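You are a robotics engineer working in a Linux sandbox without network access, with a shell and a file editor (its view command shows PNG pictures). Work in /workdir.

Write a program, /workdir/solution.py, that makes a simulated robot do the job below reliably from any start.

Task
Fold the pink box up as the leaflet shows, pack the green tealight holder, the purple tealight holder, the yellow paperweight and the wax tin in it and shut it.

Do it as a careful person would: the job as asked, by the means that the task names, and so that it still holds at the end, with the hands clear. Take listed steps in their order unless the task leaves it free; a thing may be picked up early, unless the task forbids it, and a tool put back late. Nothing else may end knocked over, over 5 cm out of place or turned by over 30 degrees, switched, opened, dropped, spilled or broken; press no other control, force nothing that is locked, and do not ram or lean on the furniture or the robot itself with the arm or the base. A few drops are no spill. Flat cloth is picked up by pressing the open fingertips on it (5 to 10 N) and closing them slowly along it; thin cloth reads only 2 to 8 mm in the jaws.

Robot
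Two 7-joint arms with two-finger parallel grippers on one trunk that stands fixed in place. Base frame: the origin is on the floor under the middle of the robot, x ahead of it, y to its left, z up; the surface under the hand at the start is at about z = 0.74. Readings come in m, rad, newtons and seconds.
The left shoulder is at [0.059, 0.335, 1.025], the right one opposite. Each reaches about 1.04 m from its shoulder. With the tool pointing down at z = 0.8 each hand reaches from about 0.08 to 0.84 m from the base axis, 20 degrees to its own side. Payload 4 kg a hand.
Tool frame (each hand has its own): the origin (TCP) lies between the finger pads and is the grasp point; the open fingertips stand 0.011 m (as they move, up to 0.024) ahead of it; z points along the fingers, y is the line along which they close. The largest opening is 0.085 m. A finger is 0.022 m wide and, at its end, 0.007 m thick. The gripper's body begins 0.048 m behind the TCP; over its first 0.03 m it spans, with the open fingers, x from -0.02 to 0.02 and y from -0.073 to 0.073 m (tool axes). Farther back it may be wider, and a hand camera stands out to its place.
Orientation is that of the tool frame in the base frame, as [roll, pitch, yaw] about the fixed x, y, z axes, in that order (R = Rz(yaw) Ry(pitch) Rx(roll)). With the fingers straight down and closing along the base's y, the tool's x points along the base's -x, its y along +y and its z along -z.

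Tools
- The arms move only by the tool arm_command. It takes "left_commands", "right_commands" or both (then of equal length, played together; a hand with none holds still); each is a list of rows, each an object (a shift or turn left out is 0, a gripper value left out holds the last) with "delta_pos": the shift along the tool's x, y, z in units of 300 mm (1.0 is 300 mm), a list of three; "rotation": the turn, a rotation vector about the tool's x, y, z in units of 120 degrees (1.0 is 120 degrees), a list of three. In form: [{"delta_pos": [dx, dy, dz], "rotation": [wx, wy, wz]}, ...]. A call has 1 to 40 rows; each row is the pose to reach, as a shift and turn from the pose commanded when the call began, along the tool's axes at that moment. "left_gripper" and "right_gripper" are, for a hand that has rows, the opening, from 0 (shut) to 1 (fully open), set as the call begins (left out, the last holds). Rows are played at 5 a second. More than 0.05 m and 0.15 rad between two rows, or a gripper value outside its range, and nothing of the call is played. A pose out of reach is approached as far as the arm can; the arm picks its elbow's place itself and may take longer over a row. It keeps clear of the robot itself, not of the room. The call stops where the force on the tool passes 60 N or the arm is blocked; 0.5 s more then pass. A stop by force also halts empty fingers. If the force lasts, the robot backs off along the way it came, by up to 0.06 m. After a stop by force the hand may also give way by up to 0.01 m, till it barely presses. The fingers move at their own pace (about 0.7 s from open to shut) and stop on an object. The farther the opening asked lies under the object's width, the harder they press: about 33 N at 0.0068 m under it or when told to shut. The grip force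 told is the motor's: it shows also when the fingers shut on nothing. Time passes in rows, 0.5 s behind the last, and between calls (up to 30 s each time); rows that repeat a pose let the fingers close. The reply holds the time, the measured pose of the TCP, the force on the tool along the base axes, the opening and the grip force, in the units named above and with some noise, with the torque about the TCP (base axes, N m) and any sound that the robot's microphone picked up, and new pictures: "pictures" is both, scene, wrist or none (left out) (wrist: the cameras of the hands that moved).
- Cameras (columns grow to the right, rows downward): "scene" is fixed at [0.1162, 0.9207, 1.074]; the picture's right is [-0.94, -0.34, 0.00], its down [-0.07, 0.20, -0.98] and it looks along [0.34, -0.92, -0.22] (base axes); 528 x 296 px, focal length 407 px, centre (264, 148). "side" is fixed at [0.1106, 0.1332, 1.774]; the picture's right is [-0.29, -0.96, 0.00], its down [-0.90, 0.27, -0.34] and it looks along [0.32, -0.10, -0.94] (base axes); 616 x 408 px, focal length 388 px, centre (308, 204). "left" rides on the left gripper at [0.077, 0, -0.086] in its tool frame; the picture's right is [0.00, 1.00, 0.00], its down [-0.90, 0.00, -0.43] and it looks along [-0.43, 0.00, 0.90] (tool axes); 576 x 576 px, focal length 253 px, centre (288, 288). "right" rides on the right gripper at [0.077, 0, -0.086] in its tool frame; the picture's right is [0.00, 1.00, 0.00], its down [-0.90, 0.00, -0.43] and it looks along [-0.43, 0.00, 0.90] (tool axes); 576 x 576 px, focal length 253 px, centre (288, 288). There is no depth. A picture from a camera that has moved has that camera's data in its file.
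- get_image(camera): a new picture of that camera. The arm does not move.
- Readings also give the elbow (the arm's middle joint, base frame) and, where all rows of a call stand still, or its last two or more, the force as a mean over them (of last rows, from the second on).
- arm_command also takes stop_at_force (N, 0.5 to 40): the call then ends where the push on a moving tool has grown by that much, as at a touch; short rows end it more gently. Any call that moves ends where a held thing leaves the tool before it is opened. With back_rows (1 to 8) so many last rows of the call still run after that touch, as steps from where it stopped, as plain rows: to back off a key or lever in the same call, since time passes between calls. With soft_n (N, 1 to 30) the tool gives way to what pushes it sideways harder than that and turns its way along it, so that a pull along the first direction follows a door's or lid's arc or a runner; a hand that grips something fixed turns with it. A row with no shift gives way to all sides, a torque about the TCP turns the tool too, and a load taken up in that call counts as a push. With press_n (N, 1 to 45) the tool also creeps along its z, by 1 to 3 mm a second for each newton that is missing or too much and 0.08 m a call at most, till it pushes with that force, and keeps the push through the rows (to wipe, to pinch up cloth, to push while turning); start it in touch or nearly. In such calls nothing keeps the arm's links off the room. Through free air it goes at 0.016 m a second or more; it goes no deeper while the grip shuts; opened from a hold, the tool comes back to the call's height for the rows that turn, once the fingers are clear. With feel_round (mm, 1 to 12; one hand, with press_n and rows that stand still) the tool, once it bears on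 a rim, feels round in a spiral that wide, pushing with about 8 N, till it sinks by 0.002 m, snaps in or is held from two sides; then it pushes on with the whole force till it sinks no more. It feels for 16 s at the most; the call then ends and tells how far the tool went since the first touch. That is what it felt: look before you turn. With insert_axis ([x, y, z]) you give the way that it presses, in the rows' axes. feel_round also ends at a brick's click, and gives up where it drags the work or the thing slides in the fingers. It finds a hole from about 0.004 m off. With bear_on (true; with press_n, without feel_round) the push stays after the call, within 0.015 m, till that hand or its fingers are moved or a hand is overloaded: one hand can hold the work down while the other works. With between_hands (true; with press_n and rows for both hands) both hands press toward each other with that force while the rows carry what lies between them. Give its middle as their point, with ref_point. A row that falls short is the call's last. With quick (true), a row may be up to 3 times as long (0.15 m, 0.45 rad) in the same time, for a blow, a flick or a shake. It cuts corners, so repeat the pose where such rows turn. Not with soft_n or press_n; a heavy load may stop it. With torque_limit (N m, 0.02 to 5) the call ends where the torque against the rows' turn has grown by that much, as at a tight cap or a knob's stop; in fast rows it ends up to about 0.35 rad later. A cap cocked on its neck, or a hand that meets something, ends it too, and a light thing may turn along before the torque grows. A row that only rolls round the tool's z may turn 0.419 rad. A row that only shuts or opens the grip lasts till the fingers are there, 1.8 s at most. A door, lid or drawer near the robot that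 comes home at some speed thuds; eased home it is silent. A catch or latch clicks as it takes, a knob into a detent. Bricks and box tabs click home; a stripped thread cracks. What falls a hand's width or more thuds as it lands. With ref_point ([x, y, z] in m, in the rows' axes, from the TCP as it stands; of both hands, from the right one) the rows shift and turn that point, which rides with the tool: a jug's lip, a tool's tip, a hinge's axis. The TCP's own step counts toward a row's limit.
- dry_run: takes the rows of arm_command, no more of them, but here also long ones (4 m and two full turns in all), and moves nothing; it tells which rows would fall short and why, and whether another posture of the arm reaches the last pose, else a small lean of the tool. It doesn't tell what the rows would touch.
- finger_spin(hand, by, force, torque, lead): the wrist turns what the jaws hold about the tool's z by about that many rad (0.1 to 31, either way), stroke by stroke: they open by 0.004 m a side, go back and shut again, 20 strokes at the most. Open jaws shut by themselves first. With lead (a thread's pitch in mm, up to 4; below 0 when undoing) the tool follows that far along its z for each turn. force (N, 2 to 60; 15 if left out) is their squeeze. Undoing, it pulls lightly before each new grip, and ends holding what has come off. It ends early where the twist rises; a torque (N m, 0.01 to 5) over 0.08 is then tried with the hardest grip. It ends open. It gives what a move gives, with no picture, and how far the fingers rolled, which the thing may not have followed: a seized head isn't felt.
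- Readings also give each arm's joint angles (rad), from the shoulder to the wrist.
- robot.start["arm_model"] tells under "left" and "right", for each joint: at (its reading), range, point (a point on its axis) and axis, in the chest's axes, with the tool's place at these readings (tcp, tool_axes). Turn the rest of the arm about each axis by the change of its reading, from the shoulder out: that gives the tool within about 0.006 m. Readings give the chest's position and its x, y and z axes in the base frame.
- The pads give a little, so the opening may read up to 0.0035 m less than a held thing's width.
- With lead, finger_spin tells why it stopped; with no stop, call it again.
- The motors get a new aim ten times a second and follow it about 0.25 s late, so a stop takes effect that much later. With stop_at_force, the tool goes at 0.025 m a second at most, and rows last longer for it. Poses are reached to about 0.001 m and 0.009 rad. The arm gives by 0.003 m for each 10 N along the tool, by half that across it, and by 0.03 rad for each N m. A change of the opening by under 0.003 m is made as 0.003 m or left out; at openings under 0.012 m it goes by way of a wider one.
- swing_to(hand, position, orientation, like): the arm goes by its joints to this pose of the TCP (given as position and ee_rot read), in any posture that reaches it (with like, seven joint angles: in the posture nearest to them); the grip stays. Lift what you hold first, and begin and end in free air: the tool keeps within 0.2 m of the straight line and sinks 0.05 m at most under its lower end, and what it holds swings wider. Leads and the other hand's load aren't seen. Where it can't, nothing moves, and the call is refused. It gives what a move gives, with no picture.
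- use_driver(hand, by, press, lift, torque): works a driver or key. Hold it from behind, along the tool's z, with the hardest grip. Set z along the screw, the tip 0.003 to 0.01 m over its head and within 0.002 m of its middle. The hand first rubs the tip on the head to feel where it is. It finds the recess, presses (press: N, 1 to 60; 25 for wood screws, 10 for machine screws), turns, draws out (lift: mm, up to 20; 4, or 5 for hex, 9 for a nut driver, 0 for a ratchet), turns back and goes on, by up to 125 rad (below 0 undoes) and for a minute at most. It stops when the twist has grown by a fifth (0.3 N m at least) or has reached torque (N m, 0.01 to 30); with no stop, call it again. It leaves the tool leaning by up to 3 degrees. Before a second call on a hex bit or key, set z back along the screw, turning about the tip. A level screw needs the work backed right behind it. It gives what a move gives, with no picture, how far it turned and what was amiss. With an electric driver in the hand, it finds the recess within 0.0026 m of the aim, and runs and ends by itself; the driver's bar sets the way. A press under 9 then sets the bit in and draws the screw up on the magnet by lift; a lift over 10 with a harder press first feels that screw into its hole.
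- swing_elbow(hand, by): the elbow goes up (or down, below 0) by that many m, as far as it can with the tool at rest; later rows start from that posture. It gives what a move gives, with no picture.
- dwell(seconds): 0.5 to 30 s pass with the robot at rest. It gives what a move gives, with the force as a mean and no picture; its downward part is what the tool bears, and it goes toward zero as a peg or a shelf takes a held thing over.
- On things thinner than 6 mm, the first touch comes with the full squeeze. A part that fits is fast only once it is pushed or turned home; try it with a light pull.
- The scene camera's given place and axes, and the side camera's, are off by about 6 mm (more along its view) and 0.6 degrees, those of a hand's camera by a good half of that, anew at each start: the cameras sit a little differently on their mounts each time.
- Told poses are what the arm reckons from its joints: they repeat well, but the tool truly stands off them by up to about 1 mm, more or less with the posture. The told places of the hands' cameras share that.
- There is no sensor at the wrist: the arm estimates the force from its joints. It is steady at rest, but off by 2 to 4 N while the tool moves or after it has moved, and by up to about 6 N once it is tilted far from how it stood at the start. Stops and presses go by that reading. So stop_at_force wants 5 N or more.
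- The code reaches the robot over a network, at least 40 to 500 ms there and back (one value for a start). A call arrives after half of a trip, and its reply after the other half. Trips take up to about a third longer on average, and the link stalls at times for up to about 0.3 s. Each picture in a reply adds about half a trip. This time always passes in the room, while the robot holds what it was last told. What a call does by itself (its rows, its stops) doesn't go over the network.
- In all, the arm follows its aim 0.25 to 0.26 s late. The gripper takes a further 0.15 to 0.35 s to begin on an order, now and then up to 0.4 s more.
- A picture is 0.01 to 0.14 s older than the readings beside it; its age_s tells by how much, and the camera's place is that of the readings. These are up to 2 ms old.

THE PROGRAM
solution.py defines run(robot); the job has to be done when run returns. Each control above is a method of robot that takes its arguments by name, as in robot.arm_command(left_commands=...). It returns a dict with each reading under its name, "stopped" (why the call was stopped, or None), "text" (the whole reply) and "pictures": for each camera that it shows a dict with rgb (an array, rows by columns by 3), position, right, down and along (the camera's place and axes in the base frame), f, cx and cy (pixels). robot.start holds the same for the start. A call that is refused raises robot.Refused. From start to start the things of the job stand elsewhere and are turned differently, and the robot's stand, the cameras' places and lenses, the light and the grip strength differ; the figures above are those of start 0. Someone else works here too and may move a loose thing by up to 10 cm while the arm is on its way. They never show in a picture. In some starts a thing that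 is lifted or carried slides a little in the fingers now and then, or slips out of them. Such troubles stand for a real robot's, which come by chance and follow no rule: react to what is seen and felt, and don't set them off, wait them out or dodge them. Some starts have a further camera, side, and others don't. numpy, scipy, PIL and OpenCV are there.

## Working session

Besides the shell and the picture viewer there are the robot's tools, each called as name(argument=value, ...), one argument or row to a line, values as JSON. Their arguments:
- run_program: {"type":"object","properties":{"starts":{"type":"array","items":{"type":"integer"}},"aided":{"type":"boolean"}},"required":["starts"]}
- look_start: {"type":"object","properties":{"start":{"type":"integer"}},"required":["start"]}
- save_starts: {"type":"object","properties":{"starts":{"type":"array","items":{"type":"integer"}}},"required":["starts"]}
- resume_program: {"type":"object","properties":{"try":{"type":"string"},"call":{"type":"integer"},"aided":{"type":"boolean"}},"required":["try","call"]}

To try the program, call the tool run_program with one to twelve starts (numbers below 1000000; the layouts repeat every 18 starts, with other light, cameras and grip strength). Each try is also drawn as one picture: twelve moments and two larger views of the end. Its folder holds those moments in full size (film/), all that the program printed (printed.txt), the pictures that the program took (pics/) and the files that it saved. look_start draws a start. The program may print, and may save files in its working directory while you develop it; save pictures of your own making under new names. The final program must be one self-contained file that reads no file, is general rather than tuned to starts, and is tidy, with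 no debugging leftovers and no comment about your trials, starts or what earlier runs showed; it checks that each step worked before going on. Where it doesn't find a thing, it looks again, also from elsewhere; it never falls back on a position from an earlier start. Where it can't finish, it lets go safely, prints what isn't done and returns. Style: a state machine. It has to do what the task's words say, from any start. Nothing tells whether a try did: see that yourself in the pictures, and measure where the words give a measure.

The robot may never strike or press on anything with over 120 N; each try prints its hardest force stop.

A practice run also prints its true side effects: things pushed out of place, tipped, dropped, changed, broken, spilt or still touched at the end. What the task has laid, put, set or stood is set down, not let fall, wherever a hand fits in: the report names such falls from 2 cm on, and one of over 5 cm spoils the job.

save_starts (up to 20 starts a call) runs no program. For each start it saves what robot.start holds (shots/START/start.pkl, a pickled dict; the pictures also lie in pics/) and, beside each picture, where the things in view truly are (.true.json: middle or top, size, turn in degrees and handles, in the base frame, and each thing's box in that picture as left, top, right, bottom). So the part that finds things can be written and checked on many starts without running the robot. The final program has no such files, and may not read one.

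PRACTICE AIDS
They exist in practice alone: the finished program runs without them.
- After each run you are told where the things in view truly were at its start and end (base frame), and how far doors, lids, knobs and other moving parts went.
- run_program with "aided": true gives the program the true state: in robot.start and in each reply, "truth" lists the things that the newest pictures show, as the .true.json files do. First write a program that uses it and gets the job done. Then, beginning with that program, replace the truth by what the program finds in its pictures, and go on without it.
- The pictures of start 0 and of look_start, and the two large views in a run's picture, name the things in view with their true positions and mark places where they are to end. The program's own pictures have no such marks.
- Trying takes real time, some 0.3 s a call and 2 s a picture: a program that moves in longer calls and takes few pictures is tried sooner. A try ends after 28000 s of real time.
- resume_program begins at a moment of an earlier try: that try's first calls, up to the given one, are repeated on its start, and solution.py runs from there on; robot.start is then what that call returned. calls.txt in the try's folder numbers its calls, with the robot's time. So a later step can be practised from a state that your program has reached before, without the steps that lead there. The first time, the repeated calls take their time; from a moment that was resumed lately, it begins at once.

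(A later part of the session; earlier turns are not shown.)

```bash
cd /workdir && cat dev/lib0.py && cat dev/steps.py
```

```text
import numpy as np, json, pickle, os, time
from scipy.spatial.transform import Rotation as Rot
np.set_printoptions(precision=4, suppress=True, linewidth=200)
HANDS=('left','right')
def rot(axis,deg): 
    a=np.array(axis,float); return Rot.from_rotvec(a/np.linalg.norm(a)*np.radians(deg)).as_matrix()
def pose(p,R):
    T=np.eye(4); T[:3,:3]=R; T[:3,3]=p; return T
def frame(z,x):
    z=np.array(z,float); z/=np.linalg.norm(z); x=np.array(x,float); x=x-z*(x@z); x/=np.linalg.norm(x)
    return np.column_stack([x,np.cross(z,x),z])
def tip_ahead(opening):
    y=0.037-(0.0853-opening)/2
    return 0.011+np.sqrt(0.0575**2-y*y)-0.044
def interp(A,B,t):
    w=Rot.from_matrix(A[:3,:3].T@B[:3,:3]).as_rotvec()
    return pose(A[:3,3]*(1-t)+B[:3,3]*t, A[:3,:3]@Rot.from_rotvec(w*t).as_matrix())
class Rig:
    def __init__(s,robot):
        s.r=robot; s.last=robot.start if 'left_position' in robot.start else {**robot.dwell(seconds=0.5),**robot.start}; s.cmd={h:s.meas(h) for h in HANDS}; s.n=0
    def meas(s,h):
        return pose(s.last[h+'_position'],Rot.from_euler('xyz',s.last[h+'_ee_rot']).as_matrix())
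    def note(s,rep):
        old=s.last; s.last=dict(old); s.last.update(rep); s.n+=1; return rep
    def go(s,left=None,right=None,step=0.04,turn=0.12,gl=None,gr=None,hold=0,**kw):
        paths={h:p for h,p in (('left',left),('right',right)) if p is not None}
        paths={h:([p] if isinstance(p,np.ndarray) else list(p)) for h,p in paths.items()}
        m=max(len(p) for p in paths.values())
        for h in paths: paths[h]=[s.cmd[h]]+paths[h]+[paths[h][-1]]*(m-len(paths[h]))
        rows={h:[] for h in paths}
        for i in range(m):
            n=1
            for h,p in paths.items():
                d=np.linalg.norm(p[i+1][:3,3]-p[i][:3,3]); a=Rot.from_matrix(p[i][:3,:3].T@p[i+1][:3,:3]).magnitude()
                n=max(n,int(np.ceil(d/step-1e-6)),int(np.ceil(a/turn-1e-6)))
            for h,p in paths.items(): rows[h]+=[interp(p[i],p[i+1],(k+1)/n) for k in range(n)]
        for h in rows: rows[h]+=[rows[h][-1]]*hold
        N=len(next(iter(rows.values()))); pics=kw.pop('pictures',None)
        for a in range(0,N,40):
            args=dict(kw)
            for h in rows:
                C=s.cmd[h]; out=[]
                for T in rows[h][a:a+40]:
                    D=np.linalg.inv(C)@T
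                    out.append({'delta_pos':(D[:3,3]/0.3).tolist(),'rotation':(Rot.from_matrix(D[:3,:3]).as_rotvec()/np.radians(120)).tolist()})
                args[h+'_commands']=out
                g=gl if h=='left' else gr
                if g is not None and a==0: args[h+'_gripper']=float(g)
            if pics and a+40>=N: args['pictures']=pics
            rep=s.note(s.r.arm_command(**args))
            with open('log.txt','a') as f:
                f.write('#%d t=%.1f rows=%d %s\n'%(s.n,rep['t'],min(40,N-a),kw))
                for h in rows: f.write('   %s want %s err %s rot %.1f F %s q %s\n'%(h,rows[h][min(a+40,N)-1][:3,3],np.round(1000*(s.meas(h)[:3,3]-rows[h][min(a+40,N)-1][:3,3]),1),np.degrees(Rot.from_matrix(s.meas(h)[:3,:3].T@rows[h][min(a+40,N)-1][:3,:3]).magnitude()),rep[h+'_force'],rep[h+'_joint angles']))
                for l in rep['text'].split('\n'):
                    if not l.startswith(('t:','left_','right_','chest','left joints','right joints')): f.write('   ! '+l+'\n')
            for h in rows:
                s.cmd[h]=rows[h][min(a+40,N)-1]
                if rep['stopped'] or 'press_n' in kw or 'soft_n' in kw or np.linalg.norm(s.cmd[h][:3,3]-s.meas(h)[:3,3])>0.015: s.cmd[h]=s.meas(h)
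            if rep['stopped']:
                if 'held thing' not in rep['stopped']: s.cmd={h:s.meas(h) for h in HANDS}
                s.why=rep['stopped']; print('  STOP',rep['stopped'][:90]) if 'as much as was asked' not in rep['stopped'] else 0; break
        return rep
    def sync(s): s.cmd={h:s.meas(h) for h in HANDS}
    def pic(s,cam):
        rep=s.r.get_image(camera=cam); s.n+=1
        if 'truth' in rep: s.last['truth']=rep['truth']
        return rep
    def show(s,tag=''):
        print(tag,'#%d t=%.1f'%(s.n,s.last['t']),*['%s p%s e%s F%s o%.4f'%(h[0],np.array(s.last[h+'_position']),np.round((s.meas(h)[:3,3]-s.cmd[h][:3,3])*1000,1),np.round(s.last[h+'_force'],1),s.last[h+'_opening']) for h in HANDS])
def things(rep):
    t=rep['truth']; t=t['things'] if isinstance(t,dict) else t
    return {x['name']:x for x in t}
def angles(rep):
    return {n[9:]:t['now'] for n,t in things(rep).items() if 'now' in t}
def box_from_truth(rep):
    T=things(rep); b=T['pink box']; c=np.array(b['centre']); y=np.radians(b['yaw'])
    return pose([c[0],c[1],0.74],rot([0,0,1],np.degrees(y)))
def tipT(B,p,z,x,opening=0.0):
    """TCP pose with the fingertip middle at p (mm, box frame)."""
    R=frame(z,x); return B@pose(np.array(p,float)/1000-R[:,2]*tip_ahead(opening),R)
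def lean(deg,az):
    """tool z for a hand whose body leans by deg toward azimuth az (box frame)"""
    d,a=np.radians(deg),np.radians(az); return np.array([-np.sin(d)*np.cos(a),-np.sin(d)*np.sin(a),-np.cos(d)])
def az(a): return np.array([np.cos(np.radians(a)),np.sin(np.radians(a)),0])
def tell(g,tag,cam='side',keys=None):
    rep=g.pic(cam); A=angles(rep); T=things(rep)
    b=T.get('pink box',{})
    print('   >>',tag,'#%d'%g.n,{k:v for k,v in A.items() if abs(v)>0.6},b.get('centre'),b.get('yaw'),b.get('tilt'))
    return A
def btip(g,B,h):
    T=np.linalg.inv(B)@g.meas(h); return np.round((T[:3,3]+T[:3,2]*tip_ahead(g.last[h+'_opening']))*1000,1)
def bshow(g,B,tag=''):
    print(tag,'#%d t=%.1f'%(g.n,g.last['t']),*['%s tip%s F%s o%.1f'%(h[0],btip(g,B,h),np.round(B[:3,:3].T@np.array(g.last[h+'_force']),1),1000*g.last[h+'_opening']) for h in HANDS],*[l for l in g.last['text'].split('\n') if 'sound' in l.lower() or 'hear' in l.lower()])
def v3(*a): return np.array(a,float)
def cs(d): return np.cos(np.radians(d)),np.sin(np.radians(d))
class Sec:
    """section across a hinge lying on the table: origin o (mm), u outward azimuth"""
    def __init__(s,B,o,uaz,cam_in=True,z0=0): s.B=B; s.o=v3(o[0],o[1],z0); s.a=uaz; s.u=az(uaz); s.cam=cam_in
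    def edge(s,u,w,l=0):
        c,sn=cs(l); n=-c*s.u+sn*v3(0,0,1)
        return tipT(s.B,s.o+u*s.u+v3(0,0,w)-11*n,lean(l,s.a),n if s.cam else -n)
def corner(th,L):
    c,s=cs(th); return L*c+1.5*s,1.5+L*s-1.5*c
def F(g,B,h): return np.round(B[:3,:3].T@np.array(g.last[h+'_force']),1)
def st(g,B,tag=''):
    print(tag,'#%d'%g.n,*['%s%s F%s'%(h[0],btip(g,B,h),F(g,B,h)) for h in HANDS],[l for l in g.last['text'].split('\n') if ':' not in l or any(k in l.lower() for k in ('sound','hear','click','short'))] or '')
SHORT={'left side':'Ls','right side':'Rs','left front ear':'LF','right front ear':'RF','left back ear':'LB','right back ear':'RB','front wall':'fw','wall top':'top','inner wall':'in','back wall':'bw','lid':'lid','lid flap':'flap','left lid wing':'Lw','right lid wing':'Rw'}
def ang(g,tag='',cams=('side',),only=None):
    A={};b=None
    for c in cams:
        rep=g.pic(c); A.update(angles(rep)); b=things(rep).get('pink box',b)
    A={SHORT[k]:v for k,v in A.items()}
    print('   >>',tag,'#%d'%g.n,' '.join('%s=%.0f'%(k,A[k]) for k in SHORT.values() if k in A and abs(A[k])>0.9 and (only is None or k in only)),b and (b['centre'],b['yaw'],b['tilt']))
    return A
def touch(g,B,h,Tf,z_from,z_to,f=6):
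    g.go(**{h:Tf(z_from)}); g.go(**{h:Tf(z_to)},stop_at_force=f); return btip(g,B,h)[2]
def live(g,tag=''):
    A={SHORT[k]:v for k,v in angles(g.last).items()}
    print('    >',tag,' '.join('%s=%.0f'%(k,A[k]) for k in SHORT.values() if k in A and abs(A[k])>0.9)); return A
def snd(g): return [l for l in g.last['text'].split('\n') if not l.startswith(('t:','left_','right_','chest','left joints','right joints'))] or ''
def hold(g,B,h,x,y,l,laz,cam,depth=9):
    H=lambda z: tipT(B,[x,y,z],lean(l,laz),az(cam))
    g.go(**{h:H(80),'g'+h[0]:0}); z=touch(g,B,h,H,12,-5)
    g.go(**{h:H(z-depth)}); return H
def side(g,B,sg,peak=140):
    w,h=('left','right') if sg<0 else ('right','left')
    a=180 if sg<0 else 0
    S=Sec(B,(sg*86.6,30),a)
    g.go(**{w:S.edge(55,0,0)+np.pad([[0],[0],[0.08]],((0,1),(3,0))),'g'+w[0]:0})
    z0=touch(g,B,w,lambda z:S.edge(54,z),8,-5); S.o[2]=z0; g.go(**{w:S.edge(54,2)})
    hold(g,B,h,-sg*40,-35,15,180-a,-90,10)
    def arc(t): d=8-t/20; c,s=cs(t); return S.edge((49-d)*c,-0.8+(49-0.7*d)*s)
    g.go(**{w:[S.edge(54,-0.5),arc(0)]},step=0.004)
    g.go(**{w:[arc(t) for t in list(np.arange(1.5,15,1.5))+list(np.arange(15,56,2.5))]}); 
    def under(t,d=10):
        l=np.interp(t,[30,90,130,160],[0,15,15,10]); u,z=corner(t,49); c,s=cs(l)
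        if t<90-l: return S.edge(u-d*s,z-d*c,l)
        u,z=corner(t,np.interp(t,[120,160],[49-d,46])); return S.edge(u,z,l)
    P=[arc(45),S.edge(44,28),S.edge(53,20),S.edge(52,8)]+[under(t) for t in np.arange(20,peak+1,5)]
    g.go(**{w:P},hold=1); st(g,B,'flat'); live(g)
    g.go(**{w:[under(t) for t in np.arange(peak-10,69,-10)]+[S.edge(30,70)]}); ang(g,'rest')
def ear(g,B,sg,fb,wd=16):
    w='left' if sg<0 else 'right'; op=0.05
    hinge=v3(sg*86.6,fb*68.2,0); i=v3(-sg,0,0); o=v3(0,fb,0)
    T=lambda c,z,opn=op: tipT(B,[c[0],c[1],z],lean(0,0),az(-90),opn)
    def at(phi,rho=42):
        c,s=cs(phi); d=c*o+s*i; m=-c*i+s*o
        pts=[(a*i+b*o) for a,b in ((0,11),(0,-11),(7.5,11),(7.5,-11),(13.5,7.5),(13.5,-7.5))]
        k=min(pts,key=lambda p:p@m+1e-3*(p@d))
        soft=np.array([np.exp(-(p@m)/2) for p in pts]); kk=sum(p*x for p,x in zip(pts,soft))/soft.sum()
        f=hinge+(rho-kk@d)*d+(1.5-k@m)*m-i*np.interp(phi,[0,130],[10,3])
        return f-i*op*500
    g.go(**{w:T(at(-25),85),'g'+w[0]:op/0.085})
    c=hinge+i*(wd/2-1.5)-o*(38-11)
    g.go(**{w:[T(at(-25),27)]+[T(at(p),27) for p in range(-10,131,10)]+[T(c,27)]},hold=1); live(g)
    g.go(**{w:T(c,27),'g'+w[0]:wd/85},hold=3); live(g)
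    g.go(**{w:T(c,27),'g'+w[0]:op/0.085},hold=2)
    g.go(**{w:[T(at(p),27) for p in range(130,69,-15)]+[T(at(70),85)]}); live(g,'rest')
def up(g,*hs,dz=0.09):
    P={}
    for h in hs: P[h]=g.cmd[h].copy(); P[h][2,3]+=dz
    g.go(**P)


def crimp(g,B,w,S,L,top,d0=8):
    g.go(**{w:S.edge(L+7,80),'g'+w[0]:0})
    def arc(t): d=d0-t/20; c,s=cs(t); return S.edge((L-d)*c,-0.8+(L-0.7*d)*s)
    g.go(**{w:[S.edge(L+7,8),S.edge(L+7,-0.3)]}); g.go(**{w:arc(0)},step=0.004); st(g,B,'edge')
    g.go(**{w:[arc(t) for t in list(np.arange(1.5,15,1.5))+list(np.arange(15,36,2.5))]}); st(g,B); live(g)
    g.go(**{w:[arc(t) for t in list(np.arange(37.5,top+1,2.5))]}); st(g,B); live(g)
    c,s=cs(top-25)
    g.go(**{w:[arc(top-10),arc(top-20),S.edge((L+6)*c,(L+3)*s),S.edge(L+6,L+10),S.edge(L+10,90)]}); live(g,'rel')
def hold2(g,B,h,x,y,l,laz,cam,f=30,side=(0,0)):
    z=lean(l,laz); d=v3(side[0],side[1],-f)
    H=lambda p: tipT(B,v3(x,y,3)+p,z,az(cam))
    g.go(**{h:H(v3(0,0,80)),'g'+h[0]:0}); g.go(**{h:H(v3(0,0,6))}); g.go(**{h:[H(v3(0,0,0)),H(d)]},hold=2,step=0.004)
    print('hold',btip(g,B,h),F(g,B,h)); return H
def roll(g,B,w,cam=0):
    def T(y,z,l,op):
        c,s=cs(l); return tipT(B,[0,y-op/2*c,z-op/2*s],lean(l,-90),az(cam),op/1000)
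    G='g'+w[0]
    g.go(**{w:T(-190,90,0,48),G:48/85})
    g.go(**{w:[T(-190,6,0,48),T(-178,10,0,48),T(-168,24,0,48),T(-152,43,5,48)]},step=0.01)
    for y,z,l,op in ((-122,63,10,48),(-90,72,15,48),(-64,66,20,48),(-48,57,22,48),(-40,51,22,48),(-40,49,22,38),(-39,38,14,36),(-39,24,0,35),(-52,22,0,22),(-63.5,20,0,9),(-65,20,0,4)):
        g.go(**{w:T(y,z,l,op),G:op/85},step=0.005,hold=1); print((y,z,round(g.last[w+'_opening']*1000),g.last[w+'_finger_force']),F(g,B,w),snd(g),end=''); A=live(g)
        if y>-100 and A.get('fw',90)<20: return
    g.go(**{w:T(-57,20,0,22),G:22/85},hold=2); live(g,'open')
    g.go(**{w:T(-57,100,0,22)}); ang(g,'rest',('side',w))
PATHS={'a':[('l',-160,22),('l',-145,45),('l',-115,68),('l',-80,80),('l',-55,80),('l',-42,74),('l',-32,64),('l',-26,54),('t',-45,46),('t',-40,36),('t',-42,26),('t',-52,16),('t',-62,12),('t',-68,12)],
'b':[('l',-160,22),('l',-145,45),('l',-115,66),('l',-85,74),('l',-62,72),('l',-48,66),('l',-38,58),('l',-32,52),('t',-48,45),('t',-43,36),('t',-44,26),('t',-52,16),('t',-62,12),('t',-68,12)],
'c':[('l',-160,22),('l',-145,45),('l',-115,66),('l',-85,74),('l',-62,72),('l',-48,66),('l',-34,58),('l',-18,54),('t',-36,48),('t',-40,38),('t',-46,28),('t',-54,16),('t',-62,12),('t',-66,12),('t',-70,12),('t',-74,12)]}
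def roll2(g,B,w,path,cam=-90,v=True,x=0):
    T=lambda y,z: tipT(B,[x,y,z],lean(0,0),az(cam))      # y = finger middle
    lead=lambda y,z:T(y-11,z); trail=lambda y,z:T(y+11,z)
    g.go(**{w:lead(-181,80),'g'+w[0]:0}); g.go(**{w:[lead(-181,2),lead(-166,2)]},step=0.01)
    out=[]
    for k,y,z in PATHS[path]:
        g.go(**{w:(lead if k=='l' else trail)(y,z)},step=0.006); A={SHORT[k]:a for k,a in angles(g.last).items()}; out.append((A,F(g,B,w)))
        if v: print(btip(g,B,w)[1:],F(g,B,w)[1:],snd(g),' '.join('%s=%.0f'%(k,A[k]) for k in ('Ls','LF','RF','fw','top','in') if k in A),flush=True)
        if 'click' in g.last['text'] or g.last['stopped'] or (np.linalg.norm(F(g,B,w))>35): break
    g.go(**{w:[trail(-55,12),trail(-55,80)]}); return out
def stand(g,B,h,cam=90,l=6,v=False,press=9):
    def T(a,b):
        a=v3(a[0],70,a[1]); b=v3(-b[0],70,b[1]); y=(a-b); w=np.linalg.norm(y); y/=w
        z=rot([1,0,0],-l)@np.cross(y,[0,-1,0]); op=min(w-4.2,85.3)
        return tipT(B,(a+b)/2,z,az(cam),op/1000),op/85.3
    def at(th,rho=51):
        c,s=cs(th); hgt=37.4+(57-rho)*0.48; return v3(86.6+hgt*c-rho*s,1.5+hgt*s+rho*c)
    def other(a,zb): return v3(np.sqrt(89.5**2-(zb-a[1])**2)-a[0],zb)
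    G='g'+h[0]; a=at(70)+[0,6]
    g.go(**{h:T(a+[0,40],other(a,64)+[0,40])[0],G:1})
    P=[T(a,other(a,66))[0]]+[T(at(t),other(at(t),63))[0] for t in range(70,91,5)]
    g.go(**{h:P},step=0.008); v and (st(g,B),live(g))
    a=at(90)
    for t in (70,75,80,85,90):
        p,o=T(a,at(t)); g.go(**{h:p,G:o},step=0.004); v and (print(round(g.last[h+'_opening']*1000),F(g,B,h),end=''),live(g))
    p,o=T(a-[0,press],a-[0,press]); g.go(**{h:p},step=0.004); v and (print(round(g.last[h+'_opening']*1000),F(g,B,h),end=''),live(g))

def earpt(th,rho,hgt):
    c,s=cs(th); return 86.6+hgt*c-rho*s,1.5+hgt*s+rho*c
def pull(g,B,w,sg,press=5,v=False):
    T=lambda x,z: tipT(B,[sg*x,-69.5,z],lean(0,0),az(-90))
    x,z=earpt(70,39.6,47.4)
    g.go(**{w:T(x,z+30),'g'+w[0]:0})
    g.go(**{w:[T(x,z+4)]+[T(*earpt(t,39.6,47.4)) for t in range(70,91,5)]+[T(47,48.9-press)]},step=0.008); v and (st(g,B,'pull'),live(g))
def stand2(g,B,h,sg,cam=90,l=6,v=False,press=8):
    T=lambda x,z: tipT(B,[sg*(x-44.7),69.5,z],lean(l,90),az(cam),0.0853)
    x,z=earpt(70,41.9,44.6)
    g.go(**{h:T(x,z+30),'g'+h[0]:1})
    g.go(**{h:[T(x,z+4)]+[T(*earpt(t,41.9,44.6)) for t in range(70,91,5)]+[T(44.7,46.1-press)]},step=0.008); v and (st(g,B,'stand'),live(g))
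OP={'a':[(-168,24,0,50),(-152,43,0,50),(-122,63,0,50),(-90,72,0,50),(-66,70,0,50),(-48,63,0,50),(-36,56,0,50),(-30,49,0,50),(-32,38,0,46),(-37,28,0,40),(-45,20,0,30),(-55,15,0,20),(-64,13,0,10),(-66,13,0,4)],
'b':[(-168,24,0,50),(-152,43,5,50),(-122,63,10,50),(-90,72,15,50),(-66,70,15,50),(-48,63,15,50),(-36,56,15,50),(-30,49,15,50),(-32,38,10,46),(-37,28,5,40),(-45,20,0,30),(-55,15,0,20),(-64,13,0,10),(-66,13,0,4)],
'c':[(-168,24,0,55),(-152,43,0,55),(-122,63,0,55),(-92,72,0,55),(-70,72,0,55),(-54,66,0,55),(-42,59,0,55),(-34,53,0,55),(-33,42,0,44),(-38,30,0,38),(-46,22,0,28),(-55,16,0,19),(-64,14,0,10),(-66,14,0,4)]}
def roll3(g,B,w,path,cam=0,v=True):
    def T(y,z,l,op):
        c,s=cs(l); return tipT(B,[0,y-op/2*c,z-op/2*s],lean(l,-90),az(cam),op/1000)
    G='g'+w[0]; o=OP[path][0][3]; out=[]
    g.go(**{w:T(-192,90,0,o),G:o/85})
    g.go(**{w:[T(-192,4,0,o),T(-178,6,0,o)]},step=0.01)
    for y,z,l,op in OP[path]:
        g.go(**{w:T(y,z,l,op),G:op/85},step=0.005,hold=1); A={SHORT[k]:a for k,a in angles(g.last).items()}; out.append((A,F(g,B,w)))
        if v: print((y,z,round(g.last[w+'_opening']*1000),g.last[w+'_finger_force']),F(g,B,w)[1:],snd(g),' '.join('%s=%.0f'%(k,A[k]) for k in ('Ls','LF','RF','LB','fw','top','in') if k in A),flush=True)
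        if g.last['stopped'] and 'held' not in g.last['stopped']: break
    g.go(**{w:T(-57,14,0,22),G:22/85},hold=2); g.go(**{w:T(-57,100,0,22)}); return out
def pass1(g,B,w,v=False):
    T=lambda y,z: tipT(B,[0,y,z],lean(0,0),az(-90))
    P=[(-171,22),(-156,45),(-126,66),(-96,74),(-73,72),(-59,66),(-45,58),(-31,53),(-27,47),(-29,38),(-34,28),(-38,23)]
    g.go(**{w:T(-192,80),'g'+w[0]:0}); g.go(**{w:[T(-192,2),T(-177,2)]},step=0.01)
    g.go(**{w:[T(*p) for p in P]},step=0.008); v and (st(g,B,'pass1'),live(g))
    g.go(**{w:[T(*p) for p in ((-34,28),(-29,38),(-28,52),(-38,66),(-50,85),(-50,120))]},step=0.008); v and live(g,'rest')
P2={'a':[((-115,36),(-42,42)),((-92,43),(-26,62)),((-76,46),(-24,66)),((-76,46),(-30,62)),((-76,36),(-31,52)),((-78,22),(-34,36)),((-78,13),(-42,23)),((-77,12),(-50,16)),((-73,13),(-58,13)),((-69,13),(-67,13)),((-68,13),(-68,13))],
'b':[((-115,36),(-42,42)),((-92,43),(-26,62)),((-76,46),(-24,66)),((-76,46),(-30,62)),((-76,36),(-31,52)),((-78,22),(-34,36)),((-78,13),(-42,23)),((-77,10),(-50,17)),((-72,11),(-57,14)),((-69,13),(-67,13)),((-69,13.2),(-67,13.0))]}
def pass2(g,B,w,path,cam=0,v=True):
    def T(O,I):
        O,I=v3(0,*O),v3(0,*I); op=np.linalg.norm(I-O); l=np.degrees(np.arctan2(I[2]-O[2],I[1]-O[1]+1e-6))
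        return tipT(B,(O+I)/2,lean(l,-90),az(cam),max(op,10)/1000),(op/85 if op>3 else 0)
    G='g'+w[0]; out=[]
    p,o=T((-115,110),(-42,116)); g.go(**{w:p,G:o})
    for O,I in P2[path]:
        p,o=T(O,I); g.go(**{w:p,G:o},step=0.006,hold=1); A={SHORT[k]:a for k,a in angles(g.last).items()}; out.append((A,F(g,B,w)))
        if v: print(I,(round(o*85),round(g.last[w+'_opening']*1000),g.last[w+'_finger_force']),F(g,B,w)[1:],snd(g),' '.join('%s=%.0f'%(k,A[k]) for k in ('LF','LB','fw','top','in') if k in A),flush=True)
        if g.last['stopped'] and 'held' not in g.last['stopped']: break
    p,o=T((-82,13),(-50,13)); g.go(**{w:p,G:o},hold=2); v and live(g,'open'); g.go(**{w:T((-82,100),(-50,100))[0]}); return out
OP['d']=[(-168,24,0,50),(-152,43,8,50),(-122,63,15,50),(-90,72,20,50),(-66,70,22,50),(-50,64,22,50),(-38,58,22,50),(-32,50,22,50),(-32,40,20,50),(-37,29,15,46),(-44,22,10,38),(-50,19,5,30),(-57,18,2,18),(-62,18,0,11),(-68,18,0,0),(-68,19,-4,0)]
def hook(g,B,w,x=-32,l=12,v=False):
    T=lambda y,z,l=l: tipT(B,[x,y,z],lean(l,180),az(-90))
    P=[(-171,22),(-156,45),(-126,66),(-96,74),(-73,72),(-59,66),(-45,58),(-31,53),(-27,47),(-29,38),(-33,30)]
    g.go(**{w:T(-192,80),'g'+w[0]:0}); g.go(**{w:[T(-192,3),T(-177,3)]},step=0.01)
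    g.go(**{w:[T(*p) for p in P]},step=0.008); v and (st(g,B,'hook'),live(g))
def seat(g,B,h,x=55,l=12,z=11,v=False):
    T=lambda y,z,op: tipT(B,[x,y,z],lean(l,0),az(0),op/1000); G='g'+h[0]
    up(g,h,dz=0.06); v and live(g,'let go')
    g.go(**{h:tipT(B,[70,50,110],lean(l,0),az(0),0.06),G:62/85}); g.go(**{h:T(-52,90,62)}); g.go(**{h:T(-52,z,62)},step=0.02); v and (st(g,B,'down'),live(g))
    for y,op in ((-54,44),(-59,30),(-64,18),(-67,8),(-68,0)):
        g.go(**{h:T(y,z,max(op,9)),G:op/85},step=0.004,hold=2); v and (print(op,round(g.last[h+'_opening']*1000,1),g.last[h+'_finger_force'],F(g,B,h),snd(g),end=''),live(g))
    return T

def lidpt(bw,lh,a,d=0):
    c,s=cs(bw); C,S=cs(bw+lh); return 71.6+49.2*c+a*C-d*S,1.5+49.2*s+a*S+d*C
def press(g,B,h,x,y,z=3,l=0,laz=90,cam=-90,depth=14):
    H=lambda k:tipT(B,[x,y,z+k],lean(l,laz),az(cam)); g.go(**{h:H(110-z),'g'+h[0]:0}); g.go(**{h:H(3)}); g.go(**{h:H(-depth)},step=.004,hold=1)
def wing(g,B,w,sg,th0,v=True,d=4,peak=105):
    out=0 if sg>0 else 180; r=165.5
    def T(x,y,z,l): return tipT(B,[sg*x,y,z],lean(l,out),az(-90))
    def arc(t,d=d):
        c,s=cs(t); ov=np.interp(t,[0,55,85],[0.5,2,17]) if th0==0 else np.interp(t,[45,85],[12,17])
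        return T(112,71.6+11+(r-d)*c+1.5*s,(r-.7*d)*s-ov,np.interp(t,[10,60],[0,15]))
    if th0==0:
        g.go(**{w:T(112,256,90,0),'g'+w[0]:0}); g.go(**{w:[T(112,256,8,0),T(112,256,-0.3,0)]}); g.go(**{w:arc(0)},step=.004); v and st(g,B,'edge')
        for seg in (list(np.arange(.5,5,.5))+list(np.arange(5,21,1.5)),range(22,56,3),range(58,91,4)):
            g.go(**{w:[arc(t) for t in seg]}); v and (st(g,B),live(g))
    else:
        p=arc(th0,-25); q=p.copy(); q[2,3]+=0.07
        g.go(**{w:q,'g'+w[0]:0}); g.go(**{w:[p]+[arc(t,0) for t in range(th0,91,4)]+[arc(90)]}); v and (st(g,B),live(g))
    def sw(p):
        c,s=cs(p); return T(82.2+30*c+13*s,71.6-30*s+13*c,148,15)
    g.go(**{w:[sw(p) for p in range(0,61,10)]}); v and (st(g,B),live(g))
    g.go(**{w:[sw(p) for p in np.linspace(70,peak,5)]}); v and (st(g,B),live(g))
    g.go(**{w:[sw(90),T(112,50,148,15),T(135,75,148,15),T(155,80,165,15)]},step=.01); v and live(g,'rest')
def flap(g,B,w,x=-40,cam=0,th0=47,v=True,back=35,ln=45):
    def T(y,z,l,op): return tipT(B,[x,y,z],lean(l,-90),az(cam),op/1000)
    G='g'+w[0]
    def rear(t,extra=0):
        y,z=lidpt(t,0,173.5,-1.5); return T(y+extra-25,z-20,0,50)
    y,z=lidpt(th0,0,173.5); g.go(**{w:T(y-5,z+50,0,50),G:50/85})
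    g.go(**{w:[rear(th0,20)]+[rear(t) for t in range(th0,88,5)]+[T(58,200,0,50)]}); v and (st(g,B),live(g))
    g.go(**{w:T(80,200,0,3),G:0},step=.006,hold=3); v and (print(g.last[w+'_opening'],g.last[w+'_finger_force'],end=''),live(g))
    def held(t,l):
        y,z=lidpt(t,0,132.8); c,s=cs(l); return T(y-17*s,z+17*c,l,3)
    g.go(**{w:[held(87+(back-87)*k,ln*k) for k in np.linspace(0,1,11)]}); v and (st(g,B),live(g))
    g.go(**{w:[held(back+(50-back)*k,ln+(15-ln)*k) for k in np.linspace(0,1,5)]})
    p=g.cmd[w]; g.go(**{w:p,G:.5},hold=2); up(g,w,dz=.06); v and live(g,'rest')
```

```bash
cd /workdir && cat dev/sim.py && cat dev/t4.py dev/t3.py dev/e4.py dev/e5.py dev/m.py
```

```text
import mujoco, numpy as np, cv2, copy
from scipy.spatial.transform import Rotation as Rot
from scipy.spatial import ConvexHull
import os; KC=float(os.environ.get("KC",1)); KP=float(os.environ.get("KP",.02))
HANDS=('left','right')
def mir(p): return [(-x,y) for x,y in p]
def sym(p): return p+mir(p)[::-1]
EF=[(88.5,-68.2),(134,-68.2),(134,-107.8),(124,-128.3),(88.5,-128.3)]; EB=[(88.5,68.2),(134,68.2),(134,104.3),(124,125.2),(88.5,125.2)]
SD=[(86.6,-68.2),(135.8,-68.2),(135.8,68.2),(86.6,68.2)]; WG=[(82.2,127),(90,128.8),(100.3,135.3),(111.3,148.8),(123.2,173.8),(123.2,231.8),(82.2,247.2)]
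# name,parent,outline,pivot,axis,crease length
PAN=[('right side','base',SD,(86.6,0),(0,-1),136),('left side','base',mir(SD),(-86.6,0),(0,1),136),
('right front ear','right side',EF,(111,-68.2),(-1,0),46),('left front ear','left side',mir(EF),(-111,-68.2),(-1,0),46),
('right back ear','right side',EB,(111,68.2),(1,0),46),('left back ear','left side',mir(EB),(-111,68.2),(1,0),46),
('front wall','base',sym([(87.5,-71.6),(87.5,-120.7)]),(0,-71.6),(-1,0),173),('wall top','front wall',sym([(83.8,-120.7),(83.8,-127.6)]),(0,-120.7),(-1,0),168),
('inner wall','wall top',sym([(83.8,-127.6),(81,-174.4)]),(0,-127.6),(-1,0),168),
('back wall','base',sym([(86.6,71.6),(86.6,120.8)]),(0,71.6),(1,0),173),('lid','back wall',sym([(82.2,120.8),(82.2,253.6)]),(0,120.8),(1,0),164),
('lid flap','lid',sym([(77.2,253.6),(65.7,294.3)]),(0,253.6),(1,0),154),
('right lid wing','lid',WG,(82.2,190),(0,-1),120),('left lid wing','lid',mir(WG),(-82.2,190),(0,1),120)]
def fm(a,s=1e-3): return ' '.join('%.6g'%(x*s) for x in np.ravel(a))
def build(mu_cc,mu_t,mu_p,mu_f,items):
    meshes=[]
    def mesh(n,v): meshes.append('<mesh name="%s" vertex="%s"/>'%(n,fm(v))); return n
    prism=lambda o:[(x,y,z) for x,y in o for z in (-1.5,1.5)]
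    def rects(R): return ''.join('<geom class="c" type="box" pos="%s" size="%s"/>'%(fm([(a+b)/2,(c+d)/2,0]),fm([(b-a)/2,(d-c)/2,1.5])) for a,b,c,d in R)
    def kids(par):
        s=''
        for n,p,o,pv,ax,L in PAN:
            if p==par: s+='<body name="%s"><joint name="%s" pos="%s 0" axis="%d %d 0" armature="3e-5" damping="%g" stiffness="1"/><geom class="c" mesh="%s"/>%s</body>'%(n,n,fm(pv),*ax,L*4e-5,mesh(n,prism(o)),kids(n)+(rects([(31,64,-177.4,-170),(-64,-31,-177.4,-170)]) if n=='inner wall' else ''))
        return s
    box='<body name="base" pos="0 0 0.7415"><freejoint/>%s%s</body>'%(rects([(-86.6,86.6,-62.4,71.6),(-86.6,86.6,-71.6,-66.8),(-86.6,-66,-66.8,-62.4),(66,86.6,-66.8,-62.4),(-29.5,29.5,-66.8,-62.4)]),kids('base'))
    ex=lambda pts,w:[(x,y,z) for y,z in pts for x in (-w,w)]
    f0=-25.6
    mesh('pad',ex([(f0,51),(f0+4.2,51),(f0+7.5,48),(f0+7.5,13.5),(f0,13.5)],11)); mesh('rib',ex([(f0+4.2,51),(f0+13.5,41),(f0+13.5,13.5),(f0+2,13.5)],7.5))
    mesh('fol',ex([(f0+2,13),(f0+13.5,15),(5,2),(3,-5),(-22,1)],13.5)); mesh('spr',ex([(-5,4),(4,-5),(42,40),(33,48)],19.5)); mesh('cpl',ex([(-5,0),(5,-3),(11,47),(1,49)],9)); mesh('drv',ex([(-5,-6),(-5,6),(35,2),(35,-9)],10))
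    hands='';eq='';act='';ten=''
    for h in HANDS:
        f=''
        for k,q in (('a','1 0 0 0'),('b','0 0 0 1')):
            n=h+k; sg=1 if k=='a' else -1
            f+=f'''<body name="{n}drv" pos="0 {sg*.0306} .0549" quat="{q}"><joint name="{n}drv" axis="1 0 0" range="0 .83" armature=".005" damping=".1" solreflimit=".005 1"/><geom class="g" mesh="drv"/>
<body name="{n}cpl" pos="0 .0315 -.0041"><joint axis="1 0 0" range="-1.57 0" stiffness="{KC}" springref="{KP/KC}" armature=".001" solreflimit=".005 1" solimplimit=".95 .99 .001"/><geom class="g" mesh="cpl"/></body></body>
<body name="{n}spr" pos="0 {sg*.0132} .0609" quat="{q}"><joint axis="1 0 0" range="-.2967 .85" armature=".001" stiffness=".05" springref="2.62" damping=".00125"/><geom class="g" mesh="spr"/>
<body name="{n}fol" pos="0 .055 .0375"><joint axis="1 0 0" pos="0 -.018 .0065" range="-.8727 .8727" armature=".001"/><geom class="g" mesh="fol"/><geom class="g" mesh="rib"/><geom class="g" name="{n}pad" mesh="pad" friction="{mu_p}" priority="2"/><site name="{n}pad" pos="0 {f0/1000} .032"/></body></body>'''
            eq+=f'<connect anchor="0 0 0" body1="{n}fol" body2="{n}cpl" solimp=".95 .99 .001" solref=".005 1"/>'
        eq+=f'<joint joint1="{h}adrv" joint2="{h}bdrv" solimp=".95 .99 .001" solref=".005 1"/>'
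        ten+=f'<fixed name="{h}"><joint joint="{h}adrv" coef=".5"/><joint joint="{h}bdrv" coef=".5"/></fixed>'
        hands+=f'''<body name="{h}aim" mocap="true"><site name="{h}aim"/></body><body name="{h}"><freejoint name="{h}"/><inertial pos="0 0 0" mass="1.5" diaginertia=".01 .01 .01"/><site name="{h}tcp"/>
<body name="{h}b" pos="0 0 -.1384"><geom class="g" type="box" size=".02 .037 .012" pos="0 0 .066"/><geom class="g" type="cylinder" size=".04 .03" pos="0 0 .024"/><geom class="g" type="cylinder" size=".047 .08" pos="0 0 -.086"/><geom class="g" type="box" size=".02 .022 .015" pos=".075 0 .036"/>{f}</body></body>'''
        for i,(kp,kv) in enumerate([(1900,100)]*3+[(33,1.3)]*3): act+=f'<position site="{h}tcp" refsite="{h}aim" gear="{fm(np.eye(6)[i],1)}" kp="{kp}" kv="{kv}"/>'
        act+=f'<position tendon="{h}" kp="100" kv="5" forcerange="-3.6 3.6"/>'
    it=''.join('<body pos="%g %g .7541"><freejoint/><geom type="cylinder" size=".026 .011" mass=".06" contype="1" conaffinity="15"/></body>'%p for p in items)
    xml=f'''<mujoco><compiler angle="radian"/><option timestep="0.002" integrator="implicitfast" cone="elliptic" impratio="10"><flag multiccd="enable"/></option>
<default><geom solref=".004 1" solimp=".95 .99 .001"/><default class="c"><geom type="mesh" density="170" friction="{mu_cc}" contype="1" conaffinity="15"/></default><default class="g"><geom type="mesh" density="500" friction="{mu_f}" priority="1" contype="2" conaffinity="9"/></default></default>
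<asset>{''.join(meshes)}</asset><worldbody><geom type="plane" size="1 1 1" pos="0 0 .74" friction="{mu_t}" priority="1" contype="8" conaffinity="3"/>{box}{hands}{it}</worldbody><contact><pair geom1="leftapad" geom2="leftbpad" solref=".004 1" solimp=".95 .99 .001"/><pair geom1="rightapad" geom2="rightbpad" solref=".004 1" solimp=".95 .99 .001"/></contact><tendon>{ten}</tendon><equality>{eq}<joint name="latch" joint1="inner wall" polycoef="1.5708 0 0 0 0" active="false"/><joint joint1="wall top" polycoef="1.5708 0 0 0 0" active="false"/><joint joint1="front wall" polycoef="1.5708 0 0 0 0" active="false"/></equality><actuator>{act}</actuator></mujoco>'''
    xml=xml.replace('<body name="left','<body gravcomp="1" name="left').replace('<body name="right','<body gravcomp="1" name="right')
    for n,*_ in PAN: xml=xml.replace('<body gravcomp="1" name="%s"'%n,'<body name="%s"'%n)
    return mujoco.MjModel.from_xml_string(xml)
class Sim:
    def __init__(s,mu_cc=.5,mu_t=.45,mu_p=.8,mu_f=.5,My=1.,ratio=.57,peaks={},items=(),off=(0,0,0),q0={},mi=.06):
        s.m=m=build(mu_cc,mu_t,mu_p,mu_f,items); s.d=d=mujoco.MjData(m); s.names=[p[0] for p in PAN]; s.ratio=ratio; s.off=off
        s.j=np.array([m.joint(n).id for n in s.names]); s.q=m.jnt_qposadr[s.j]; s.My=np.array([p[5] for p in PAN])*My/1000
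        s.peak=np.radians([max(10,peaks.get(n,10)) for n in s.names]); s.rest=s.restof(s.peak); d.qpos[s.q]=[np.radians(q0[n]) if n in q0 else r for n,r in zip(s.names,s.rest)]; d.eq_active[-3:]=bool(q0); s.cmd={}; s.grip={h:1. for h in HANDS}; s.gq={h:0. for h in HANDS}; s.film=[]; s.maxf=0; s.heard=''
        for h,y in (('left',-.3),('right',.3)):
            a=m.joint(h).qposadr[0]; d.qpos[a:a+7]=[y,0,1,0,0,1,0]; s.cmd[h]=(np.array([y,0,1.]),Rot.from_quat([0,1,0,0])); s.aim(h,*s.cmd[h])
        s.steps(100); s.start=s.reply()
    def restof(s,p): return np.maximum(0,s.ratio*(p-np.radians(10)))
    def aim(s,h,p,R): i=s.m.body(h+'aim').mocapid[0]; s.d.mocap_pos[i]=p; s.d.mocap_quat[i]=R.as_quat(scalar_first=True)
    def steps(s,n):
        m,d=s.m,s.d
        for _ in range(n//5):
            q=d.qpos[s.q]; up=q>s.peak; s.rest=np.where(up,s.rest+s.restof(q)-s.restof(s.peak),s.rest); s.peak=np.maximum(s.peak,q)
            e=s.peak-s.rest; lo=np.maximum(0,s.rest-e-q)*s.ratio; s.rest=s.rest-lo; s.peak=s.peak-lo/s.ratio
            m.jnt_stiffness[s.j]=s.My/(s.peak-s.rest); m.qpos_spring[s.q]=s.rest
            for k,h in enumerate(HANDS):
                w=np.arcsin(.037/.0575)-np.arcsin((.037-(1-s.grip[h])*.0426)/.0575)+(.06 if s.grip[h]==0 else 0); s.gq[h]+=np.clip(w-s.gq[h],-.012,.012); d.ctrl[7*k+6]=s.gq[h]
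            mujoco.mj_step(m,d,5)
    def meas(s,h): b=s.d.body(h); return b.xpos.copy(),Rot.from_matrix(b.xmat.reshape(3,3))
    def force(s,h): k=7*HANDS.index(h); return -s.cmd_R(h).apply(s.d.actuator_force[k:k+3])
    def cmd_R(s,h): return Rot.from_quat(s.d.mocap_quat[s.m.body(h+'aim').mocapid[0]],scalar_first=True)
    def locked(s): return s.d.qpos[s.q][6:9].sum()>4.62 and s.d.qpos[s.q][6]>1.45
    def ang(s): return dict(zip(s.names,np.degrees(s.d.qpos[s.q])))
    def reply(s,stop=None):
        d=s.d; r={'t':d.time,'stopped':stop,'text':'t:'+('\nsound: '+s.heard if s.heard else ''),'pictures':{}}; s.heard=''
        for k,h in enumerate(HANDS):
            p,R=s.meas(h); r.update({h+'_position':p,h+'_ee_rot':R.as_euler('xyz'),h+'_force':np.round(s.force(h),1),h+'_opening':float(np.linalg.norm(d.site(h+'apad').xpos-d.site(h+'bpad').xpos)),h+'_finger_force':round(float(d.actuator_force[7*k+6])*9.2,1),h+'_joint angles':[0]*7})
        b=d.body('base'); M=b.xmat.reshape(3,3)
        r['truth']=[{'name':'pink box '+n,'now':a} for n,a in s.ang().items()]+[{'name':'pink box','centre':np.round(b.xpos+[s.off[0]/1000,s.off[1]/1000,0],4).tolist(),'yaw':round(float(np.degrees(np.arctan2(M[1,0],M[0,0])))+s.off[2],1),'tilt':round(float(np.degrees(np.arccos(min(1,M[2,2])))))}]
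        return r
    def get_image(s,camera): return s.reply()
    def dwell(s,seconds): s.steps(int(seconds*500)); return s.reply()
    def arm_command(s,stop_at_force=None,pictures=None,**kw):
        hs=[h for h in HANDS if h+'_commands' in kw]; base=dict(s.cmd); stop=None; f0={h:s.force(h) for h in hs}
        for h in hs: s.grip[h]=kw.get(h+'_gripper',s.grip[h])
        for i in range(len(kw[hs[0]+'_commands'])):
            prev=dict(s.cmd); new={}
            for h in hs: r=kw[h+'_commands'][i]; p,R=base[h]; new[h]=(p+R.apply(np.array(r['delta_pos'])*.3),R*Rot.from_rotvec(np.array(r['rotation'])*np.radians(120)))
            n=20 if not stop_at_force else max(20,int(max(np.linalg.norm(new[h][0]-prev[h][0]) for h in hs)/.00025))
            dR={h:(prev[h][1].inv()*new[h][1]).as_rotvec() for h in hs}; RR={h:prev[h][1]*Rot.from_rotvec(np.outer(np.arange(1,n+1)/n,dR[h])) for h in hs}
            for k in range(n):
                for h in hs: t=(k+1)/n; s.cmd[h]=(prev[h][0]*(1-t)+new[h][0]*t,RR[h][k]); s.aim(h,*s.cmd[h])
                s.steps(5)
                if stop_at_force and any(np.linalg.norm(s.force(h)-f0[h])>stop_at_force+5 for h in hs): stop='the force on the tool changed by as much as was asked'; break
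            if any(np.linalg.norm(s.force(h))>60 for h in hs): stop='force over 60'
            s.maxf=max([s.maxf]+[np.linalg.norm(s.force(h)) for h in hs])
            if stop:
                for h in HANDS: s.cmd[h]=s.meas(h); s.aim(h,*s.cmd[h])
                break
        s.steps(200); s.film.append((s.d.geom_xpos.copy(),s.d.geom_xmat.copy())); return s.reply(stop)
    def draw(s,frames,views=((0,0),),c=(0,0,40),sc=1.6,size=(320,260),out='dev/a.png',cols=4):
        m=s.m; ims=[]
        for i in frames:
            P,M=s.film[i]
            for azm,el in views:
                a,e=np.radians([azm,el]); v=np.array([np.cos(e)*np.cos(a),np.cos(e)*np.sin(a),np.sin(e)]); r=np.array([-np.sin(a),np.cos(a),0]); u=np.cross(v,r)
                X,Y=np.meshgrid(np.arange(size[0]),np.arange(size[1])); im=np.full((size[1],size[0],3),235,np.uint8); zb=np.full(im.shape[:2],-1e9)
                for g in range(1,m.ngeom):
                    z=m.geom_size[g]
                    if m.geom_type[g]==7: k=m.geom_dataid[g]; V=m.mesh_vert[m.mesh_vertadr[k]:m.mesh_vertadr[k]+m.mesh_vertnum[k]]
                    elif m.geom_type[g]==6: V=np.array([[i,j,k] for i in (-1,1) for j in (-1,1) for k in (-1,1)])*z
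                    else: V=np.array([[z[0]*np.cos(t),z[0]*np.sin(t),k*z[1]] for t in np.arange(12)*np.pi/6 for k in (-1,1)])
                    W=(V@M[g].reshape(3,3).T+P[g]-[0,0,.74])*1000-c; Q=np.stack([size[0]/2+sc*W@r,size[1]/2-sc*W@u,W@v],1); H=ConvexHull(Q)
                    n=m.body(m.geom_bodyid[g]).name; card=n in s.names or n=='base'; col=np.array([(250,150,180),(120,200,120),(130,160,250),(240,200,90)][('ear' in n)+2*('wing' in n or 'inner' in n)+3*('flap' in n or 'top' in n)] if card else (110,110,110))
                    for t,q in zip(H.simplices,H.equations):
                        if q[2]>1e-4:
                            mk=np.zeros(im.shape[:2],np.uint8); cv2.fillConvexPoly(mk,np.round(Q[t,:2]*16).astype(np.int32),1,shift=4); yy,xx=np.nonzero(mk); zz=np.minimum(-(q[0]*xx+q[1]*yy+q[3])/q[2],Q[t,2].max()); ok=zz>zb[yy,xx]
                            nn=q[:3]*[sc,sc,1]; nn/=np.linalg.norm(nn); zb[yy[ok],xx[ok]]=zz[ok]; im[yy[ok],xx[ok]]=col*(.45+.55*abs(nn@[.3,-.5,.8]))
                cv2.putText(im,str(i),(3,12),0,.4,(0,0,0)); ims.append(im)
        ims+=[ims[0]*0]*(-len(ims)%cols); cv2.imwrite(out,np.vstack([np.hstack(ims[k:k+cols]) for k in range(0,len(ims),cols)])[...,::-1])

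def tray(**kw):
    pk={**{n:(133 if 'side' in n else 162) for n,*_ in PAN[:6]},'front wall':91,'wall top':98,'inner wall':108,**kw.pop('peaks',{})}
    return Sim(peaks=pk,q0={n:90 for n in ('left side','right side','left front ear','right front ear','front wall','wall top','inner wall')},**kw)
import sys,os; sys.path.insert(0,'dev')
from sim import *
exec(open('dev/lib0.py').read().replace("'log.txt'","'/dev/null'").replace("print('  STOP'","0 and print('  STOP'")); exec(open('dev/steps.py').read())
for k in list(SHORT):
    if 'ear' in k or 'side' in k or k in('front wall','wall top','inner wall'): SHORT[k]='_'
def live(g,tag=''):
    A={SHORT[k]:v for k,v in angles(g.last).items()}; b=things(g.last)['pink box']
    print('    >',tag,' '.join('%s=%.0f'%(k,A[k]) for k in ('bw','lid','flap','Lw','Rw')),np.round(np.array(b['centre'][:2])*1000),b['yaw'],b['tilt']); return A
if __name__=='__main__':
    s=tray(My=1.05,mu_t=.5,mu_cc=.8,mu_p=1.1,mu_f=1.)
    g=Rig(s); B=box_from_truth(s.start)
    press(g,B,'right',20,23); wing(g,B,'left',-1,0)
    up(g,'right',dz=.1); g.go(right=tipT(B,[160,20,200],lean(0,0),az(-90)),left=tipT(B,[-140,20,150],lean(0,0),az(-90)))
    press(g,B,'left',-20,23); wing(g,B,'right',1,47)
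    up(g,'left',dz=.12); g.go(left=tipT(B,[-100,100,230],lean(0,0),az(0)))
    press(g,B,'right',35,-30,l=15,laz=0); flap(g,B,'left')
    print(len(s.film)); s.draw([6,8,9,10,11,20,21,22,30,31,32,33],views=((20,20),),c=(0,80,130),sc=.8)
import sys,os; sys.path.insert(0,'dev')
from sim import *
exec(open('dev/lib0.py').read().replace("'log.txt'","'/dev/null'").replace("print('  STOP'","0 and print('  STOP'")); exec(open('dev/steps.py').read())
s=Sim(peaks={**{n:(133 if 'side' in n else 162) for n,*_ in PAN[:6]},'wall top':51,'inner wall':16},My=1.1,mu_t=.55,mu_cc=.8,mu_p=float(sys.argv[1]),mu_f=float(sys.argv[1]))
g=Rig(s); B=box_from_truth(s.start)
g.go(left=tipT(B,[-60,-170,120],lean(0,0),az(-90)))
pull(g,B,'left',-1); g.go(right=tipT(B,[0,70,120],lean(0,0),az(90))); stand2(g,B,'right',1,press=8); up(g,'left',dz=0.04)
hook(g,B,'left',v=True); n=len(s.film); T=seat(g,B,'right',v=True); g.go(right=T(-66,11,25),gr=25/85,hold=2); up(g,'left','right'); ang(g)
s.draw(n+np.array([3,4,5,8]),views=((0,5),(90,10),(-90,5)),c=(0,-40,85),sc=1.2,cols=3)
def run(robot):
    g=Rig(robot); B=box_from_truth(robot.start)
    side(g,B,-1)
    up(g,'left','right'); g.go(left=tipT(B,[-150,0,120],lean(0,0),az(-90)))
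    side(g,B,1)
    g.go(right=tipT(B,[150,0,100],lean(0,0),az(-90)))
    ear(g,B,1,-1); ear(g,B,1,1)
    up(g,'left'); g.go(left=tipT(B,[-150,0,120],lean(0,0),az(-90)))
    B=box_from_truth(g.pic('side'))
    hold(g,B,'right',40,-20,10,0,-90)
    ear(g,B,-1,1); ear(g,B,-1,-1); ang(g,'ears',('side','scene'))
def run(robot):
    g=Rig(robot); B=box_from_truth(g.pic('side')); h='right'
    def T(y,z,op,l=0): return tipT(B,[55,y,z],rot([1,0,0],l)@lean(12,0),az(0),op/1000)
    def say(t): print(t,round(g.last[h+'_opening']*1000,1),g.last[h+'_finger_force'],F(g,B,h),snd(g),end=''); return live(g)
    g.go(right=[T(-52,9,62),T(-60,9,30),T(-66,9,15)],gr=0,hold=4); say('shut'); g.pic('left')
    for l in (5,10,0,-5,0): g.go(right=T(-66,9,15,l),hold=1); say(l)
    for op in (8,12,16,0): g.go(right=T(-66,9,15),gr=op/85,hold=3); say(op)
import sys
from PIL import Image
# usage: m.py out cols scale files[:x0,y0,x1,y1]
out,cols,sc=sys.argv[1],int(sys.argv[2]),float(sys.argv[3])
ims=[]
for f in sys.argv[4:]:
    c=None
    if ':' in f: f,c=f.split(':'); c=tuple(map(int,c.split(',')))
    im=Image.open(f).convert('RGB')
    if c: im=im.crop(c)
    ims.append(im.resize((int(im.width*sc),int(im.height*sc)),Image.LANCZOS))
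w=max(i.width for i in ims); h=max(i.height for i in ims)
W=Image.new('RGB',(w*cols,h*((len(ims)+cols-1)//cols)))
for k,i in enumerate(ims): W.paste(i,((k%cols)*w,(k//cols)*h))
W.save(out)
```

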